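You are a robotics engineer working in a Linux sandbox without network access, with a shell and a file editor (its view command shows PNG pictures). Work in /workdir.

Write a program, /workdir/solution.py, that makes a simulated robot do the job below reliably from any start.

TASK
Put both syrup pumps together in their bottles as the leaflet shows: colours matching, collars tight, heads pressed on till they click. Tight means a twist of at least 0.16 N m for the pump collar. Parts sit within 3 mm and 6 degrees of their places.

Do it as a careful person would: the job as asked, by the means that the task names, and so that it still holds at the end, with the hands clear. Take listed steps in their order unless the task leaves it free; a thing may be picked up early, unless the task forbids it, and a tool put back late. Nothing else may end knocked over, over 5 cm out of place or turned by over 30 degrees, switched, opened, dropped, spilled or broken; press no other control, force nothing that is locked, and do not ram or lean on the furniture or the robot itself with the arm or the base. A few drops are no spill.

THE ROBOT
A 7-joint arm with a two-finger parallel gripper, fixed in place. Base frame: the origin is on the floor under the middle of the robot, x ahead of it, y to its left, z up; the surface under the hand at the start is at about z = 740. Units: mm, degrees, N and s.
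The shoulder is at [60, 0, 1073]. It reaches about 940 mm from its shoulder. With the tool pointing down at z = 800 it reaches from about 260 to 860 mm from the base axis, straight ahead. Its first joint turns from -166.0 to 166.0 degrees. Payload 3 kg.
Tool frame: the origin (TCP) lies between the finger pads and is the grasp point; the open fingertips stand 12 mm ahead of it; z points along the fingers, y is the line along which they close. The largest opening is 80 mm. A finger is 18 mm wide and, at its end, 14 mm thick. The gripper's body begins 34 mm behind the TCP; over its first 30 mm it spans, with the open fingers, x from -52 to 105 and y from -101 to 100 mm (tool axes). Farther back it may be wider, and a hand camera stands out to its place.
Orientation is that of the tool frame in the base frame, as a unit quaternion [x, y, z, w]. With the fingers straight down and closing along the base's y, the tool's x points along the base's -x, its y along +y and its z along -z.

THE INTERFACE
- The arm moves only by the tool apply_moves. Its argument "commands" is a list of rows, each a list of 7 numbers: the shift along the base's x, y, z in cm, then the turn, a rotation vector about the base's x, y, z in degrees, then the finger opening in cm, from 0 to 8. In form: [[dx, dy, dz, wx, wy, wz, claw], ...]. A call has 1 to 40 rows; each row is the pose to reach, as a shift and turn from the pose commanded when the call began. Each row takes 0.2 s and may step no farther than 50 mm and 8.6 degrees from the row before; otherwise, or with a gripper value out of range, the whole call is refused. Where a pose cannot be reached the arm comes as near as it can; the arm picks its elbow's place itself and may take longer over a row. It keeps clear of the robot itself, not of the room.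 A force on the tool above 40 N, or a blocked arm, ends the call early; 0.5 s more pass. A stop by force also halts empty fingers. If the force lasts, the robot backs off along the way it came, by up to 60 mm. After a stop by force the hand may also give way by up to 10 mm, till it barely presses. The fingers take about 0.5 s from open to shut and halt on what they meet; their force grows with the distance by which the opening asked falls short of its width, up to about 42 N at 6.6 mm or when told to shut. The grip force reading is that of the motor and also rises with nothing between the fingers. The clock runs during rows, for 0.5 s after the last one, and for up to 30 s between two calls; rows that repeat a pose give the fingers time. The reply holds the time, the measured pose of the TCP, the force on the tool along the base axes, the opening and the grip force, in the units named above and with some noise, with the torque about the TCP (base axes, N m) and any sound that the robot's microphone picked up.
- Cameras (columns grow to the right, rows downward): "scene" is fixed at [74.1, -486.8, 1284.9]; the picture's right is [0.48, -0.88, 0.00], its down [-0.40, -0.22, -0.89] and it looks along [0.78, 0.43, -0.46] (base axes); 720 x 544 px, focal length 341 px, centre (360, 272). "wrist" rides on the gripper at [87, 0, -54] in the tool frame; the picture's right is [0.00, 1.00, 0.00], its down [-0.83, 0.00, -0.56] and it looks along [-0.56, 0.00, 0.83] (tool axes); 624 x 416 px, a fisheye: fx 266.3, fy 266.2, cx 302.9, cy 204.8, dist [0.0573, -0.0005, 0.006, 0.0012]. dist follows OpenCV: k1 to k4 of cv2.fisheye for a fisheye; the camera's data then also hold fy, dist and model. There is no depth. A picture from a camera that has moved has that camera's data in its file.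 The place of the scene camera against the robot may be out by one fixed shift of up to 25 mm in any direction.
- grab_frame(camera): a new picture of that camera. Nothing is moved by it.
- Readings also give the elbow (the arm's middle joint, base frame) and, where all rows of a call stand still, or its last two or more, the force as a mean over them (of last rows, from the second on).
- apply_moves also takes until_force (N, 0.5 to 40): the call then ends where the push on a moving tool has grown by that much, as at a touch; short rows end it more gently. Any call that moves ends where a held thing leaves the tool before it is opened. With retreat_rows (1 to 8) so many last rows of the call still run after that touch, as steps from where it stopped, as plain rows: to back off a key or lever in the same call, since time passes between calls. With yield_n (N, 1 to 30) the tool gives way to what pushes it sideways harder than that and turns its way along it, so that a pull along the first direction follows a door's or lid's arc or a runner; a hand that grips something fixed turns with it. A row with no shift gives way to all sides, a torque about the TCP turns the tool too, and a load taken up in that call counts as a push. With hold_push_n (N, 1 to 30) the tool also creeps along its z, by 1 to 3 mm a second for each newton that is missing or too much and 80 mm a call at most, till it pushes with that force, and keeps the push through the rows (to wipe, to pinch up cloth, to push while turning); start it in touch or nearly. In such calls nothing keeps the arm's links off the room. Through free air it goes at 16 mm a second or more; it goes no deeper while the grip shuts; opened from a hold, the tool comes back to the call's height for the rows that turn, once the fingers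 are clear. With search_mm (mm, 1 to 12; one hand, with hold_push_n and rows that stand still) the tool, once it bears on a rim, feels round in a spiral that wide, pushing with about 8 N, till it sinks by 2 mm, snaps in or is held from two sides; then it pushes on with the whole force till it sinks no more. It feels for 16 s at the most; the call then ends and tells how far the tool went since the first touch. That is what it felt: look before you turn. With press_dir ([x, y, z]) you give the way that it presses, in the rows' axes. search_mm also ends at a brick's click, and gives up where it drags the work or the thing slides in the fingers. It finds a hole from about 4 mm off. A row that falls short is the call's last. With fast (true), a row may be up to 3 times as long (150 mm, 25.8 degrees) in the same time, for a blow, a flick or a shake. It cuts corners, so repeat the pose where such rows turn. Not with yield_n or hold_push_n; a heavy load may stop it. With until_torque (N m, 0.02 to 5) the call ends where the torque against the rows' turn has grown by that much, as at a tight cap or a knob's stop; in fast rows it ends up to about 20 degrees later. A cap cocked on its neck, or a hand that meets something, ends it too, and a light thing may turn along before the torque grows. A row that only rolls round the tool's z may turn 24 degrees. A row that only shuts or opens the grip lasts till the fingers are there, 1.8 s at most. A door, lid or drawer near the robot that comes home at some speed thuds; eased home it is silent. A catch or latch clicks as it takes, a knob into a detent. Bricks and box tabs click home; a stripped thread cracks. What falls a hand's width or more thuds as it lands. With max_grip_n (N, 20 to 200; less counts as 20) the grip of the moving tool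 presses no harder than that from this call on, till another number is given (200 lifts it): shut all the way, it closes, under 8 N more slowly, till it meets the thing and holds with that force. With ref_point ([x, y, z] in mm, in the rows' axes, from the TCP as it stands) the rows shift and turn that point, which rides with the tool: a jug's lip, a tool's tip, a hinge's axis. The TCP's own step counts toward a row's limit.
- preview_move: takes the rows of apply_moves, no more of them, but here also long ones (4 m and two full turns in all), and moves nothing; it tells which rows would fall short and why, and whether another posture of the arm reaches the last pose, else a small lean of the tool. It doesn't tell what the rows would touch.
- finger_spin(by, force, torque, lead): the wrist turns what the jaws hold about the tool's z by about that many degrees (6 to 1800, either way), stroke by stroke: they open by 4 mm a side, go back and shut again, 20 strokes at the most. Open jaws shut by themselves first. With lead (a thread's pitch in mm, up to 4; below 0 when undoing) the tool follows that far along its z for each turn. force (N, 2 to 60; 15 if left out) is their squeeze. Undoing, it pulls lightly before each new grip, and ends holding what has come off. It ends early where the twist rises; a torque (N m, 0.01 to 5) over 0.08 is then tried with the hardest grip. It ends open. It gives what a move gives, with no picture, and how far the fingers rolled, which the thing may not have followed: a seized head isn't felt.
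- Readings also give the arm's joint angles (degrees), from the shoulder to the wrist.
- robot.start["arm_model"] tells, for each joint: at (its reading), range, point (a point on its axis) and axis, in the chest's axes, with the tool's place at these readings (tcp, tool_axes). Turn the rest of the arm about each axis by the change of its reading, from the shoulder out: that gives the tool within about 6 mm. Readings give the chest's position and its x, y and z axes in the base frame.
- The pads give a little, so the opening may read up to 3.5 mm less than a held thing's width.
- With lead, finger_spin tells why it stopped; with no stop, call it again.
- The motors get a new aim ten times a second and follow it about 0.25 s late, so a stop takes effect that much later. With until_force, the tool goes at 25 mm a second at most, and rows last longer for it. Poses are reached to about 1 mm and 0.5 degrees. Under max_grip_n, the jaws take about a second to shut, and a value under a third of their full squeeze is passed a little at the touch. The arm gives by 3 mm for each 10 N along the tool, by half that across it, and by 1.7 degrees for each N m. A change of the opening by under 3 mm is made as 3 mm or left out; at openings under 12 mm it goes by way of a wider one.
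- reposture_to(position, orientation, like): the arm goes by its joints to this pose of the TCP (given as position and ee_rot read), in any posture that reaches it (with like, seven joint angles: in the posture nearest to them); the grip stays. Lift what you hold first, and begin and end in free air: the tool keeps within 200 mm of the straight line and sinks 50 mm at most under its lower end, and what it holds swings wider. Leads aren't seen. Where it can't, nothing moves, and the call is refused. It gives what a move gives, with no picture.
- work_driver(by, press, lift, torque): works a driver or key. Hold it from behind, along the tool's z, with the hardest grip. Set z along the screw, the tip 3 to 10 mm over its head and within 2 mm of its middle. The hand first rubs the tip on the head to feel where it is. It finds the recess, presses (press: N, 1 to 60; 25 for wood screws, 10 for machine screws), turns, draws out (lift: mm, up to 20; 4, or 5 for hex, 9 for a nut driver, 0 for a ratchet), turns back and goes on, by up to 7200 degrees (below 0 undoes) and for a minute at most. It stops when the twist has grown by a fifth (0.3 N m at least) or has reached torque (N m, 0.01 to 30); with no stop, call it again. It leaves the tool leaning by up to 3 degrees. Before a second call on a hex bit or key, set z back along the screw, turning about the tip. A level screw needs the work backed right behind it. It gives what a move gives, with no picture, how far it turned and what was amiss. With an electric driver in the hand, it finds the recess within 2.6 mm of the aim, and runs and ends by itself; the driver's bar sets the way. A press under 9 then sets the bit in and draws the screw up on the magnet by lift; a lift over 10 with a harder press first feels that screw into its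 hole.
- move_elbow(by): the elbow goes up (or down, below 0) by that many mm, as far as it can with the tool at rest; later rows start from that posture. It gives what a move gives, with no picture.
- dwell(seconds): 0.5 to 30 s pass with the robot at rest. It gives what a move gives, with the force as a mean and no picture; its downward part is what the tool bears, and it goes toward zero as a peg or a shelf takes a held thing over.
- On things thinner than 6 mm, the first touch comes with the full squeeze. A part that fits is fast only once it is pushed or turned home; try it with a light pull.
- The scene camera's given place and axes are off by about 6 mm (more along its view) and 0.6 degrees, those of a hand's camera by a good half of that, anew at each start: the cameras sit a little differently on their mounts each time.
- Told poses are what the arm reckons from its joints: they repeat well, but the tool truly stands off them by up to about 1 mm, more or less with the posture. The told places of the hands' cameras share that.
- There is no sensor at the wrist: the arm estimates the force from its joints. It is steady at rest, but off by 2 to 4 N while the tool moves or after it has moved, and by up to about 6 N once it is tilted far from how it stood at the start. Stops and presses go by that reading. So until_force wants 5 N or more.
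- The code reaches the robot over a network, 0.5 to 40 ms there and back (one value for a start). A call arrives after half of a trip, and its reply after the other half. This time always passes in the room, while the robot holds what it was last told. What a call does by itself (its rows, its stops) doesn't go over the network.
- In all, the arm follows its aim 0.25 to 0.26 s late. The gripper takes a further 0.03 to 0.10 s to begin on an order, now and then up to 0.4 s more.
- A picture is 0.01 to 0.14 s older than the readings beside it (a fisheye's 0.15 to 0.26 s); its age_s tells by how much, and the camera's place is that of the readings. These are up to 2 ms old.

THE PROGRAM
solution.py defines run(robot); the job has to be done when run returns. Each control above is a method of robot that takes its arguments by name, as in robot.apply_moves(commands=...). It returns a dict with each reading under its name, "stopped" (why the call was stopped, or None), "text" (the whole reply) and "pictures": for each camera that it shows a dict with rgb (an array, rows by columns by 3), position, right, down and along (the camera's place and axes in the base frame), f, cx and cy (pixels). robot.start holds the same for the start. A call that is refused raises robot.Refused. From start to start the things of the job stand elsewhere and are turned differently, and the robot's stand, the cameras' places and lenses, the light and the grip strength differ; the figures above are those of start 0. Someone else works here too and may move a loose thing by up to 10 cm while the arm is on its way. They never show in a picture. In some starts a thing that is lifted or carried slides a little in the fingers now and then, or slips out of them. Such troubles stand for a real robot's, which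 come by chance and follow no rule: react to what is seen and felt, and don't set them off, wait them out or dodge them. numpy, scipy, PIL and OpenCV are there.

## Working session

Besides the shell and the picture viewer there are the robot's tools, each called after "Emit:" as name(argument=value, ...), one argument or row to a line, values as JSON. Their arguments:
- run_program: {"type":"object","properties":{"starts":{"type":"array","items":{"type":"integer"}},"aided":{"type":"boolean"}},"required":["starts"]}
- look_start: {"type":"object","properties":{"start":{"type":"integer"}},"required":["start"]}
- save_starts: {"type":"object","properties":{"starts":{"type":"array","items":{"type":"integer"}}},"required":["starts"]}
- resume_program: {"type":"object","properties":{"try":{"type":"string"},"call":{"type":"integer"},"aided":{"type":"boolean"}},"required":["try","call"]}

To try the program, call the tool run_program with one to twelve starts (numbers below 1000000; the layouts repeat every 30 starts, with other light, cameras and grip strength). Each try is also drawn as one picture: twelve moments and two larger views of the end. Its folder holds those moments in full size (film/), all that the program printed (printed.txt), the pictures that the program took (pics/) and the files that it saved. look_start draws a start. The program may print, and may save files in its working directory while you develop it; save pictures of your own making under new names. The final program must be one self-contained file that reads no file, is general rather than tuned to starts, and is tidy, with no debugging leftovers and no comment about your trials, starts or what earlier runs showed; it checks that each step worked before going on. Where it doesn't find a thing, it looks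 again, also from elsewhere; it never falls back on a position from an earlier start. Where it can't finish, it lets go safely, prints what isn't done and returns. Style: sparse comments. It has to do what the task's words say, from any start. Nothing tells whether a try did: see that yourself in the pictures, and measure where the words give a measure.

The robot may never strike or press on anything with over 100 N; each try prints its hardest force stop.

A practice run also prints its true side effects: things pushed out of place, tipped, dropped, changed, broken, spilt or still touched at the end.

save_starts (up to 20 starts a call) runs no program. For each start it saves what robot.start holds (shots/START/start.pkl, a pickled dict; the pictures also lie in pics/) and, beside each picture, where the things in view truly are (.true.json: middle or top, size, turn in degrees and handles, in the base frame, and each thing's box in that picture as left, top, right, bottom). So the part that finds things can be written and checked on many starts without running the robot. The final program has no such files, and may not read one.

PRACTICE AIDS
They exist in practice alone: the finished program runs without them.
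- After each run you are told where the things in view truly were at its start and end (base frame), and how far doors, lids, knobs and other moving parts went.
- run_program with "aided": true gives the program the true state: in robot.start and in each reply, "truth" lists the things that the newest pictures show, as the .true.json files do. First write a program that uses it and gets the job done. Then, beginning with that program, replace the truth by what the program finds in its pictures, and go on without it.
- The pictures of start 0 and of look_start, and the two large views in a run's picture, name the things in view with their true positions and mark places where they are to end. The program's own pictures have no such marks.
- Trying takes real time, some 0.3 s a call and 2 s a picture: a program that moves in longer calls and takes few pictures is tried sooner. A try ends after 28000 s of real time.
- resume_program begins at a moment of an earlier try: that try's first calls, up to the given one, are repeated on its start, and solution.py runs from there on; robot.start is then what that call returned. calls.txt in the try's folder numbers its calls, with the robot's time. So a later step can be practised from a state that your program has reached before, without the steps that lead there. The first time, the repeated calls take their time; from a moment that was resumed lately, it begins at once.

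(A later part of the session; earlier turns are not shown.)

```bash
cd /workdir && ls -la . dev && wc -l dev/*.py && cat dev/mk.sh dev/x.sh
```

```text
.:
total 7564
drwxr-xr-x  8 agent agent    4096 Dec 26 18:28 .
drwxr-xr-x 22 root  root     4096 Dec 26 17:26 ..
-rw-r--r--  1 agent agent   33868 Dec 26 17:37 all.txt
drwxr-xr-x  2 agent agent    4096 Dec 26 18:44 dev
drwxr-xr-x  2 agent agent    4096 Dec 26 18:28 dev_old
-rw-r--r--  1 agent agent  763336 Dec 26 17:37 m0.jpg
-rw-r--r--  1 agent agent  828257 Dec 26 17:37 m1.jpg
-rw-r--r--  1 agent agent  806518 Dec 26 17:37 m2.jpg
-rw-r--r--  1 agent agent  755930 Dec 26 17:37 m3.jpg
-rw-r--r--  1 agent agent  752436 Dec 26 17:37 m4.jpg
drwxr-xr-x  2 agent agent    4096 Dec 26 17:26 pics
drwxr-xr-x 12 agent agent    4096 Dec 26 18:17 runs
drwxr-xr-x 31 agent agent    4096 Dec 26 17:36 shots
-rw-r--r--  1 agent agent   70690 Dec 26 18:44 solution.py
drwxr-xr-x  3 agent agent    4096 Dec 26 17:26 start0
-rw-r--r--  1 agent agent   44095 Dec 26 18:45 v.jpg
-rw-r--r--  1 agent agent 3303669 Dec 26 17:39 v.png
-rw-r--r--  1 agent agent  328163 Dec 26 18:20 v1.jpg

dev:
total 216
drwxr-xr-x 2 agent agent  4096 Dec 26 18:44 .
drwxr-xr-x 8 agent agent  4096 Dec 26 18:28 ..
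-rw-r--r-- 1 agent agent  1475 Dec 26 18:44 a_base.py
-rw-r--r-- 1 agent agent  7400 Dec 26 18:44 b_things.py
-rw-r--r-- 1 agent agent 13144 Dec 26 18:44 c_arm.py
-rw-r--r-- 1 agent agent  3016 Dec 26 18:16 col1.py
-rw-r--r-- 1 agent agent 10119 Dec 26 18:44 d_view.py
-rw-r--r-- 1 agent agent 12989 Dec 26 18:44 d_wfind.py
-rw-r--r-- 1 agent agent   348 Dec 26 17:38 e1.py
-rw-r--r-- 1 agent agent  1291 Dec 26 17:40 e2.py
-rw-r--r-- 1 agent agent   472 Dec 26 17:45 e3.py
-rw-r--r-- 1 agent agent  5488 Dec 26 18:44 e_plan.py
-rw-r--r-- 1 agent agent 18583 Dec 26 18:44 f_job.py
-rw-r--r-- 1 agent agent   716 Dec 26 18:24 ft.py
-rw-r--r-- 1 agent agent  1176 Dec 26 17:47 hand.py
-rw-r--r-- 1 agent agent   951 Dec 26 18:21 lay.py
-rw-r--r-- 1 agent agent   471 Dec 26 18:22 lay2.py
-rw-r--r-- 1 agent agent  1966 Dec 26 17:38 lib0.py
-rw-r--r-- 1 agent agent  2615 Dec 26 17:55 m1.py
-rw-r--r-- 1 agent agent  3060 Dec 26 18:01 m2.py
-rw-r--r-- 1 agent agent  3127 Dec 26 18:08 m3.py
-rw-r--r-- 1 agent agent  4833 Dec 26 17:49 meas.py
-rw-r--r-- 1 agent agent  1307 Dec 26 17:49 meas1.py
-rw-r--r-- 1 agent agent  1594 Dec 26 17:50 meas2.py
-rw-r--r-- 1 agent agent  1958 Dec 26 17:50 meas3.py
-rwxr-xr-x 1 agent agent   228 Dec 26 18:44 mk.sh
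-rw-r--r-- 1 agent agent  1470 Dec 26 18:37 off.py
-rw-r--r-- 1 agent agent  1278 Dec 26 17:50 par.pkl
-rw-r--r-- 1 agent agent  1813 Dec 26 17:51 par3.pkl
-rw-r--r-- 1 agent agent   503 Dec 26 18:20 sh2.py
-rw-r--r-- 1 agent agent   703 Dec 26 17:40 show.py
-rw-r--r-- 1 agent agent   903 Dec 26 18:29 t1.py
-rw-r--r-- 1 agent agent  2134 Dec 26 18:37 t2.py
-rw-r--r-- 1 agent agent  1641 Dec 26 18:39 t3.py
-rw-r--r-- 1 agent agent  1222 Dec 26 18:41 t4.py
-rw-r--r-- 1 agent agent   739 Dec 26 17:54 t_kin.py
-rw-r--r-- 1 agent agent   445 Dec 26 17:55 t_plan.py
-rwxr-xr-x 1 agent agent   226 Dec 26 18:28 x.sh
-rw-r--r-- 1 agent agent  1492 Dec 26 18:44 z_log.py
    76 dev/a_base.py
   147 dev/b_things.py
   257 dev/c_arm.py
    47 dev/col1.py
   197 dev/d_view.py
   243 dev/d_wfind.py
     8 dev/e1.py
    33 dev/e2.py
    10 dev/e3.py
   116 dev/e_plan.py
   380 dev/f_job.py
    15 dev/ft.py
    20 dev/hand.py
    16 dev/lay.py
     8 dev/lay2.py
    35 dev/lib0.py
    45 dev/m1.py
    48 dev/m2.py
    54 dev/m3.py
    73 dev/meas.py
    13 dev/meas1.py
    19 dev/meas2.py
    16 dev/meas3.py
    28 dev/off.py
     7 dev/sh2.py
    10 dev/show.py
    17 dev/t1.py
    26 dev/t2.py
    26 dev/t3.py
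    17 dev/t4.py
     9 dev/t_kin.py
     7 dev/t_plan.py
    30 dev/z_log.py
  2053 total
#!/bin/bash
cd /workdir; cat dev/a_base.py dev/b_things.py dev/c_arm.py dev/d_view.py dev/d_wfind.py dev/e_plan.py dev/f_job.py dev/z_log.py $1 > solution.py; python -c "import solution" && rm -rf __pycache__; wc -l solution.py
#!/bin/bash
cd /workdir; cat dev/a_base.py dev/b_things.py dev/c_arm.py dev/d_view.py $(ls dev/d_wfind.py 2>/dev/null) dev/e_plan.py dev/off.py dev/$1.py > /tmp/x_$1.py; n=$1; shift; OMP_NUM_THREADS=1 python /tmp/x_$n.py "$@"
```

```bash
cd /workdir && cat dev/a_base.py dev/b_things.py dev/c_arm.py
```

```text
"""Assembles two syrup pumps: barrels, springs, plungers, collars, heads."""
import itertools
import time

import cv2
import numpy as np
from scipy import ndimage
from scipy.spatial.transform import Rotation

TABLE, BOARD, TRAY, NECK = 740.0, 749.0, 744.0, 866.0
UP = np.array([0.0, 0.0, 1.0])
DOWN = np.diag([-1.0, 1.0, -1.0])
CAMERA = np.array([86.6, 0.0, -53.6])


class Trouble(Exception):
    """A step did not work out."""


class Unreachable(Trouble):
    """The arm has no way there."""


class Moved(Trouble):
    """The stand has been moved."""


class Lost(Trouble):
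    """Looking again has not helped."""


def norm(v):
    return np.linalg.norm(v, axis=-1)


def unit(v):
    return v / (norm(v)[..., None] + 1e-12)


def turn(vector):
    return Rotation.from_rotvec(vector, degrees=True).as_matrix()


def turn_of(matrix):
    return Rotation.from_matrix(matrix).as_rotvec(degrees=True)


def about_y(angle):
    return turn(np.multiply.outer(angle, [0.0, 1.0, 0.0]))


def about_z(angle):
    return turn(np.multiply.outer(angle, UP))


def heading(v):
    return np.degrees(np.arctan2(v[..., 1], v[..., 0]))


def level(angle):
    a = np.radians(angle)
    return np.stack([np.cos(a), np.sin(a), 0 * a], -1)


def angle_between(a, b):
    return np.degrees(np.arccos(np.clip((unit(a) * unit(b)).sum(-1), -1, 1)))


def wrap(angle):
    return (angle + 180) % 360 - 180


def grid(*axes):
    return [a.ravel() for a in np.meshgrid(*axes, indexing="ij")]


# ---------------------------------------------------------------- things

class Shape:
    """A stack of cylinders (radius, bottom, top); sides and rims (radius, height) show as edges."""

    def __init__(self, sides, rims, fill=(), spout=None):
        self.sides, self.rims, self.spout = sides, rims, spout
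        self.solid = np.array([*sides, *fill], float)
        self.radius, self.low, self.high = self.solid[:, 0].max(), self.solid[:, 1].min(), self.solid[:, 2].max()
        step = 4 if self.radius < 25 else 9
        rings = [(r, h) for r, a, b in self.solid for h in np.linspace(a, b, int((b - a) / step) + 2)]
        rings += [(r, self.high) for r in np.arange(1, self.solid[self.solid[:, 2].argmax(), 0], step)]
        self.skin = np.vstack([r * level(np.linspace(0, 360, int(6.3 * r / step) + 2)[1:]) + h * UP for r, h in rings])
        if spout is not None:
            self.skin = np.vstack([self.skin] + [spout + d for d in SPOUT_RADIUS * np.vstack([np.eye(3), -np.eye(3)])])

    def blocks(self, eye, points, margin, beyond=1.0):
        """Which sight lines meet the shape; they end at the points, or that many times as far."""
        radius, low, high = self.solid.T
        (x, y, z), (dx, dy, dz) = (np.moveaxis(v[..., None], -2, 0) for v in (eye, points - eye + 1e-9))
        a, b = (low - margin - z) / dz, (high + margin - z) / dz
        first, last = np.maximum(np.minimum(a, b), 0), np.minimum(np.maximum(a, b), beyond)
        t = np.clip(-(x * dx + y * dy) / (dx * dx + dy * dy), first, last)
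        hit = ((first < last) & (np.hypot(x + t * dx, y + t * dy) < radius + margin)).any(-1)
        if self.spout is not None:
            sight, beads = (points - eye)[..., None, :], self.spout - eye[..., None, :]
            t = np.minimum((sight * beads).sum(-1) / (sight * sight).sum(-1), beyond)
            hit |= (norm(beads - t[..., None] * sight) < SPOUT_RADIUS + margin).any(-1)
        return hit

    def contour(self, eyes, step):
        """Per eye: edge points, their normals, which of them show, and which lie on the outline."""
        eyes = eyes[:, None]
        r, h, sign = np.array([(r, h, sign) for r, low, high in self.sides for sign in (-1, 1)
                               for h in np.linspace(low + 1, high - 1, int((high - low) / step) + 1)]).T
        cosine = r / np.maximum(norm(eyes[..., :2]), 1e-6)
        normals = [level(heading(eyes) + sign * np.degrees(np.arccos(np.minimum(cosine, 1))))]
        points = [r[:, None] * normals[0] + h[:, None] * UP]
        for r, h in self.rims:
            a = np.linspace(0, 360, int(6.3 * r / step) + 3)[1:]
            points.append(r * level(a) + h * UP + 0 * eyes)
            normals.append(unit(np.cross(level(a + 90), points[-1] - eyes)))
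        for sign in (-1, 1) if self.spout is not None else ():
            normals.append(sign * unit(np.cross(np.gradient(self.spout, axis=0), self.spout - eyes)))
            points.append(self.spout + SPOUT_RADIUS * normals[-1])
        points, normals = np.hstack(points), np.hstack(normals)
        ahead, behind = (self.blocks(eyes, points + side * normals, 0, 9) for side in (0.9, -0.9))
        shown = ~self.blocks(eyes, points, -0.25)
        shown[:, :cosine.shape[1]] &= cosine < 1
        return points, np.where(ahead[..., None], -normals, normals), shown, shown & (ahead != behind)


SPOUT_RADIUS = 4.0
SPOUT = np.array([(x, 0, np.interp(x, (34, 44), (17, 13))) for x in np.arange(19, 44.1, 2.5)])
SHAPES = {
    "barrel": Shape([(3.5, -108, -54), (11.8, -45, 0), (11.8, 3, 14)],
                    [(3.5, -108), (16, 0), (16, 3), (11.8, 14), (9.3, 14)], [(16, 0, 3), (7.5, -51, -45)]),
    "spring": Shape([(7.7, 0, 30)], [(7.7, 0), (7.7, 30)]),
    "plunger": Shape([(8.2, 0, 14), (5.5, 14, 49.5)], [(8.2, 0), (8.2, 14), (5.5, 49.5)]),
    "collar": Shape([(21.5, 0, 33)], [(21.5, 0), (21.5, 33), (6.2, 33)]),
    "head": Shape([(13, 0, 13), (17, 13, 24)], [(13, 0), (17, 13), (17, 24)], spout=SPOUT),
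    "bottle": Shape([(44.3, -112, -48), (17, -21, 0)], [(17, 0), (13, 0)],
                    [(44.3, -122, -112), (40, -48, -36), (30, -36, -27)]),
    "tube": Shape([(15.5, 0, 75)], [(15.5, 0), (15.5, 75), (12, 75)]),
    "cup": Shape([(11.5, 0, 12)], [(11.5, 0), (11.5, 12), (8.3, 12)]),
    "socket": Shape([(11.8, 0, 17)], [(11.8, 0), (11.8, 17), (8.7, 17)]),
}


class Thing:
    """A part with its pose; its z is its axis, and a head's spout points along its x."""

    def __init__(self, kind, pos, rot=None, colour=None):
        self.kind, self.colour, self.shape = kind, colour, SHAPES[kind]
        self.pos = np.array(pos, float)
        self.rot = np.eye(3) if rot is None else np.array(rot, float)
        self.views = []

    def __str__(self):
        return f"{self.colour} {self.kind}" if self.colour else self.kind

    @property
    def axis(self):
        return self.rot[:, 2]

    @property
    def middle(self):
        return self.at((self.shape.low + self.shape.high) / 2)

    def at(self, height):
        return self.pos + np.multiply.outer(height, self.axis)

    def moved(self, pos=None, rot=None):
        return Thing(self.kind, self.pos if pos is None else pos, self.rot if rot is None else rot, self.colour)

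    def carried(self, shift, rot, pivot=0.0):
        """The thing turned about a pivot and then shifted."""
        return self.moved(rot @ (self.pos - pivot) + pivot + shift, rot @ self.rot)

    def skin(self):
        return self.shape.skin @ self.rot.T + self.pos

    def blocks(self, eye, points, margin, beyond=1.0):
        return self.shape.blocks((eye - self.pos) @ self.rot, (points - self.pos) @ self.rot, margin, beyond)


class Slab:
    """A flat rectangle on the table."""

    def __init__(self, centre, yaw, size, top):
        self.centre, self.yaw, self.top = np.array([centre[0], centre[1], 0.0]), yaw, top
        self.half = np.array(size) / 2

    def outside(self, points):
        return (np.abs(((points - self.centre) @ about_z(self.yaw))[..., :2]) - self.half).max(-1)

    def at(self, x, y, z):
        return np.stack(np.broadcast_arrays(x, y, z), -1) @ about_z(self.yaw).T + self.centre

    def rim(self, step):
        corners = self.half * [(1, 1), (-1, 1), (-1, -1), (1, -1), (1, 1)]
        x, y = np.concatenate([np.linspace(a, b, int(norm(b - a) / step) + 1)
                               for a, b in zip(corners, corners[1:])]).T
        return self.at(x, y, self.top)


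def holders(board):
    """The tubes and sockets that are fixed on the drying board."""
    return [Thing(kind, board.at(x, y, BOARD)) for kind, x in (("tube", 80), ("cup", -5), ("socket", -90))
            for y in (-50, 50)]


def bottles_at(centre, yaw):
    """The two bottles of the stand; the yaw leads from the red to the green one."""
    return [Thing("bottle", np.array([*centre[:2], NECK]) + side * level(yaw), about_z(yaw - 90), colour)
            for side, colour in ((-62, "red"), (62, "green"))]


def leaflet_skin(slab):
    """Points on the easel; the slab's x points the way that the leaflet faces."""
    t, y = grid(np.linspace(0, 1, 28), np.linspace(-214, 214, 36))
    face = slab.at(100 - 158 * t, y, TABLE + 270 * t)
    x, y, z = grid(np.linspace(-100, 100, 12), [-214, -110, 0, 110, 214], np.linspace(0, 270, 16))
    under = z < (100 - x) * 270 / 158
    return np.concatenate([face, slab.at(x[under], y[under], TABLE + z[under])])


# ---------------------------------------------------------------- arm

class Kinematics:
    def __init__(self, start):
        model, axes = start["arm_model"], np.array(start["chest axes"])
        self.at, self.limits = np.array(model["at"]), np.array(model["range"])
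        self.points = start["chest position"] + np.array(model["point"]) @ axes
        self.axes = unit(np.array(model["axis"]) @ axes)
        self.tcp = start["chest position"] + np.array(model["tcp"]) @ axes
        self.rot = Rotation.from_matrix((np.array(model["tool_axes"]) @ axes).T).as_matrix()
        self.shoulder = self.points[0]

    def forward(self, q):
        """Tool positions and rotations, joint points and joint axes for rows of joint angles."""
        rot, shift = np.tile(np.eye(3), (len(q), 1, 1)), np.zeros((len(q), 3))
        points, axes = [], []
        for point, axis, angle in zip(self.points, self.axes, (q - self.at).T):
            points.append(rot @ point + shift)
            axes.append(rot @ axis)
            rot = rot @ turn(angle[:, None] * axis)
            shift = points[-1] - rot @ point
        return rot @ self.tcp + shift, rot @ self.rot, np.stack(points, 1), np.stack(axes, 1)

    def solve(self, pos, rot):
        """Elbow-up joint angles, and the degrees that they have to spare (below 0: out of reach)."""
        q = np.tile([0.0, 20, 0, 100, 0, 60, 0], (len(pos), 1))
        q[:, 0] = heading(pos - 150 * rot[:, :, 2] - self.shoulder)
        low, high = self.limits.T.copy()
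        low[3], low[6], high[6] = 30, -1e3, 1e3
        q[:, 6] = turn_of(self.forward(q)[1].transpose(0, 2, 1) @ rot)[:, 2]
        for step in range(36):
            p, r, points, axes = self.forward(q)
            miss = np.hstack([(pos - p) / 300, np.radians(turn_of(rot @ r.transpose(0, 2, 1)))])
            jac = np.concatenate([np.cross(axes, p[:, None] - points) / 300, axes], 2)
            inverse = jac @ np.linalg.inv(jac.transpose(0, 2, 1) @ jac + 2e-4 * np.eye(6))
            wish = np.zeros_like(q)
            if step < 26:
                wish[:, 2] = -0.4 * q[:, 2]
                wish = np.radians(wish + np.maximum(low + 15 - q, 0) - np.maximum(q - high + 15, 0))
            miss_left = miss - (wish[:, None] @ jac)[:, 0]
            change = np.degrees((inverse @ miss_left[..., None])[..., 0] + wish)
            q = np.clip(q + change / np.maximum(1, np.abs(change).max(1, keepdims=True) / 20), low, high)
        middle = self.limits[6].mean()
        q[:, 6] = middle + wrap(q[:, 6] - middle)
        low[6], high[6] = self.limits[6]
        spare = np.minimum(q - low, high - q).min(1)
        return q, np.where(norm(miss) < 0.002, spare, -1.0)


def hand_boxes(opening, camera=True, fingers=True):
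    """Centres and half sizes of boxes round the hand in the tool frame, with room to spare."""
    w = opening / 2
    boxes = [(-25, 25, -105, 105, -60, -31), (-35, 35, -108, 108, -130, -52)]
    if camera:
        boxes += [(-56, -20, -22, 22, -95, -42), (72, 116, -19, 19, -90, -43), (25, 90, -12, 12, -104, -62)]
    if fingers:
        for a, b, z0, z1, x in ((w, w + 15, -9, 12.5, 10), (w + 8, w + 22, -17, -7, 11), (w + 3, w + 29, -34, -16, 12)):
            boxes += [(-x, x, a, b, z0, z1), (-x, x, -b, -a, z0, z1)]
    boxes = np.array(boxes, float).reshape(-1, 3, 2)
    return boxes.mean(2), (boxes[..., 1] - boxes[..., 0]) / 2


class Room:
    """What stands on the table, for keeping clear of it."""

    def __init__(self, start):
        self.kin, self.lens = Kinematics(start), np.array(start["pictures"]["scene"]["position"])
        self.board = self.tray = self.leaflet = None
        self.stacks, self.holders, self.loose = {}, [], []

    @property
    def things(self):
        return [t for stack in self.stacks.values() for t in stack] + self.holders + self.loose

    @property
    def bottles(self):
        return [stack[0] for stack in self.stacks.values()]

    def set_stand(self, bottles):
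        """Puts the bottles in new places; what is fitted in them goes along."""
        for new in bottles:
            old, *fitted = self.stacks.get(new.colour, [new])
            self.stacks[new.colour] = [new] + [t.carried(new.pos - old.pos, new.rot @ old.rot.T, old.pos) for t in fitted]

    def set_board(self, board):
        self.board, self.holders = board, holders(board)

    def besides(self, *things):
        return [t for t in self.things if t not in things]

    def floor(self, points, margin=0.0):
        z = np.full(points.shape[:-1], TABLE)
        for slab, top in ((self.tray, TRAY), (self.board, BOARD)):
            if slab is not None:
                z = np.where(slab.outside(points) < margin, top, z)
        return z

    def points(self, skip=()):
        parts = [t.skin() for t in self.besides(*skip)] + [self.lens + 25 * np.vstack([np.eye(3), -np.eye(3)])]
        parts += [slab.rim(5) for slab in (self.tray, self.board) if slab is not None]
        if self.leaflet is not None:
            parts.append(leaflet_skin(self.leaflet))
        return np.concatenate(parts)

    def height(self, pos, rot, opening, held=None):
        """Per pose, how high the hand and its load are over the table."""
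        centres, halves = hand_boxes(opening)
        corners = (centres[:, None] + halves[:, None] * list(itertools.product((-1, 1), repeat=3))).reshape(-1, 3)
        if held is not None:
            corners = np.vstack([corners, held.skin()[::7]])
        corners = corners @ rot.transpose(0, 2, 1) + pos[:, None]
        return (corners[..., 2] - self.floor(corners, 1.0)).min(1)

    def hand_gap(self, pos, rot, opening, skip=(), held=None, far=30.0, fingers=True):
        """Per pose, the distance of the hand and its load from all things."""
        centres, halves = hand_boxes(opening, fingers=fingers)
        if held is not None:
            size = 45 if held.kind == "head" else held.shape.radius
            centres = np.vstack([centres, held.at(np.linspace(held.shape.low, held.shape.high, 7))])
            halves = np.vstack([halves, np.full((7, 3), size)])
        cloud, gap = self.points(skip), np.full(len(pos), far)
        low, high = (centres - halves).min(0) - far, (centres + halves).max(0) + far
        cloud = cloud[((cloud > pos.min(0) - 260) & (cloud < pos.max(0) + 260)).all(1)]
        for i, (p, r) in enumerate(zip(pos, rot)):
            near = (cloud - p) @ r
            near = near[((near > low) & (near < high)).all(1)]
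            if len(near):
                d = np.abs(near[:, None] - centres) - halves
                gap[i] = min(far, (norm(np.maximum(d, 0)) + np.minimum(d.max(2), 0)).min())
        return gap

    def arm_gap(self, q):
        """Per posture, the distance of wrist and forearm from all things and the table."""
        pos, rot, joints, axes = self.kin.forward(q)
        wrist, elbow, z = joints[:, 5], joints[:, 3], rot[:, :, 2]
        balls = [(pos - 140 * z, 58), (pos - 200 * z, 58), (pos - 245 * z, 52), (wrist, 68),
                 (pos + rot @ [-45, -45, -140], 40)]
        balls += [(wrist + side * axes[:, 5] + (elbow - wrist) * t, 62) for side in (-50, 50) for t in (0, 0.2)]
        balls += [(wrist + (elbow - wrist) * t, 85) for t in (0.35, 0.5, 0.65, 0.8, 1)]
        cloud = self.points()
        cloud = cloud[cloud[:, 2] > 790][::2]
        gaps = []
        for centre, radius in balls:
            squares = (centre ** 2).sum(1)[:, None] + (cloud ** 2).sum(1) - 2 * centre @ cloud.T
            gaps.append(np.minimum(np.sqrt(np.abs(squares.min(1))), centre[:, 2] - 780) - radius)
        return np.min(gaps, 0)

    def gap(self, q, opening, held=None):
        pos, rot = self.kin.forward(q)[:2]
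        return np.min([self.hand_gap(pos, rot, opening, held=held), self.height(pos, rot, opening, held),
                       self.arm_gap(q)], 0)

    def route(self, start, goal, opening, held=None):
        """Joint angles along a free way between two postures."""
        ends = np.array([start, goal])
        pos, rot = self.kin.forward(ends)[:2]
        end_gap = self.gap(ends, opening, held)
        stops = [[start], [goal]]
        for side in (0, 1):
            inward = unit((self.kin.shoulder - pos[side]) * [1, 1, 0])
            rise, pull = grid([60, 130, 220, 320], [0, 40, 100])
            q, spare = self.kin.solve(pos[side] + rise[:, None] * UP + pull[:, None] * inward,
                                      np.tile(rot[side], (len(rise), 1, 1)))
            q[:, 6] = ends[side, 6] + wrap(q[:, 6] - ends[side, 6])
            for h in np.unique(rise):
                stops[side] += list(q[(rise == h) & (spare > 2)][:1])
        for i, j in sorted(itertools.product(range(len(stops[0])), range(len(stops[1]))), key=sum):
            knots = stops[0][:i + 1] + stops[1][j::-1]
            path = np.vstack([np.linspace(a, b, int((np.abs(b - a) / [2, 2, 3, 2, 5, 4, 6]).max()) + 2)[1:]
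                              for a, b in zip(knots, knots[1:])])
            away = norm(self.kin.forward(path)[0][:, None] - pos)
            need = np.minimum(24, (end_gap + 0.15 * away).min(1)) - 3
            if (self.gap(path, opening, held) >= need).all():
                return path
        raise Unreachable("no free way for the arm")


class Arm:
    def __init__(self, robot, room):
        self.robot, self.room, self.kin = robot, room, room.kin
        self.held = None
        self.read(robot.start)
        self.opening = min(80.0, self.width)

    def read(self, reply):
        self.reply = reply
        self.pos = np.array(reply["position"], float)
        self.rot = Rotation.from_quat(reply["ee_rot"]).as_matrix()
        self.aim = self.pos, self.rot
        self.q = np.array(reply["joint angles"], float)
        self.force = np.array(reply.get("mean force", reply["contact_force"]), float)
        self.width = reply["width"]
        return reply["stopped"]

    def rows(self, poses, pressing=False, **options):
        """Runs one row for each pose; tells why they were stopped, if they were."""
        p0, r0 = self.aim
        commands = [[*map(float, (p - p0) / 10), *map(float, turn_of(r @ r0.T)), self.opening / 10] for p, r in poses]
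        stopped = self.read(self.robot.apply_moves(commands=commands, **options))
        p, r = poses[-1]
        if not stopped and (pressing or norm(self.pos - p) < 2):
            # the commanded pose is not told, so its estimate is drawn toward the measured one
            trust = 0 if pressing else 0.25
            self.aim = p + trust * (self.pos - p), turn(trust * turn_of(self.rot @ r.T)) @ r
        log("  rows", len(poses), options or "", self.pos, "off", self.pos - p, "F", self.force, "w", self.width, "t", self.reply["clock"], (stopped or "")[:60], self.reply.get("heard", ""))
        return stopped

    def follow(self, poses, step=45.0, **options):
        """Moves through the poses and rests at the last."""
        fine, (p0, r0) = [], self.aim
        for p1, r1 in poses:
            swing = turn_of(r1 @ r0.T)
            n = int(max(norm(p1 - p0) / step, norm(swing) / 8) * 4) + 1
            fine += [(p0 + (p1 - p0) * k / n, turn(swing * k / n) @ r0) for k in range(1, n + 1)]
            p0, r0 = p1, r1
        batch = []
        for pose, after in zip(fine, fine[1:] + [None]):
            p0, r0 = batch[-1] if batch else self.aim
            if after and norm(after[0] - p0) < step and norm(turn_of(after[1] @ r0.T)) < 8:
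                continue
            batch.append(pose)
            if after is None or len(batch) >= 38 or norm(turn_of(pose[1] @ self.aim[1].T)) > 165:
                stopped = self.rows(batch if after else batch + [pose], **options)
                if stopped or norm(self.pos - pose[0]) > 12:
                    return stopped or "fell short"
                batch = []
        return None

    def line(self, pos, rot=None, **options):
        return self.follow([(np.array(pos, float), self.aim[1] if rot is None else rot)], **options)

    def shift(self, by, **options):
        return self.line(self.aim[0] + by, **options)

    def travel(self, pos, rot):
        """Goes to a pose by a free way."""
        q, spare = self.kin.solve(pos[None], rot[None])
        if spare[0] < 0:
            raise Unreachable("out of reach")
        width = self.opening if self.held is None else self.width
        ps, rs = self.kin.forward(self.room.route(self.q, q[0], width, self.held))[:2]
        stopped = self.follow(list(zip(ps[:-1], rs[:-1])) + [(pos, rot)])
        if stopped:
            raise Trouble(f"the arm was held up ({stopped})")
        log("  travel planned", q[0].round(), "got", self.q.round())
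        if abs(self.q[2] - q[0, 2]) > 20 and abs(self.q[2]) > abs(q[0, 2]):
            self.read(self.robot.move_elbow(by=150))
            log("  elbow", self.q.round(), self.pos - pos, self.reply["clock"])
            self.line(pos, rot)
        if norm(self.pos - pos) > 5 or norm(turn_of(rot @ self.rot.T)) > 3:
            raise Trouble("the arm fell short")

    def fingers(self, opening, **options):
        self.opening = float(opening)
        return self.rows([self.aim] * 2, **options)
```

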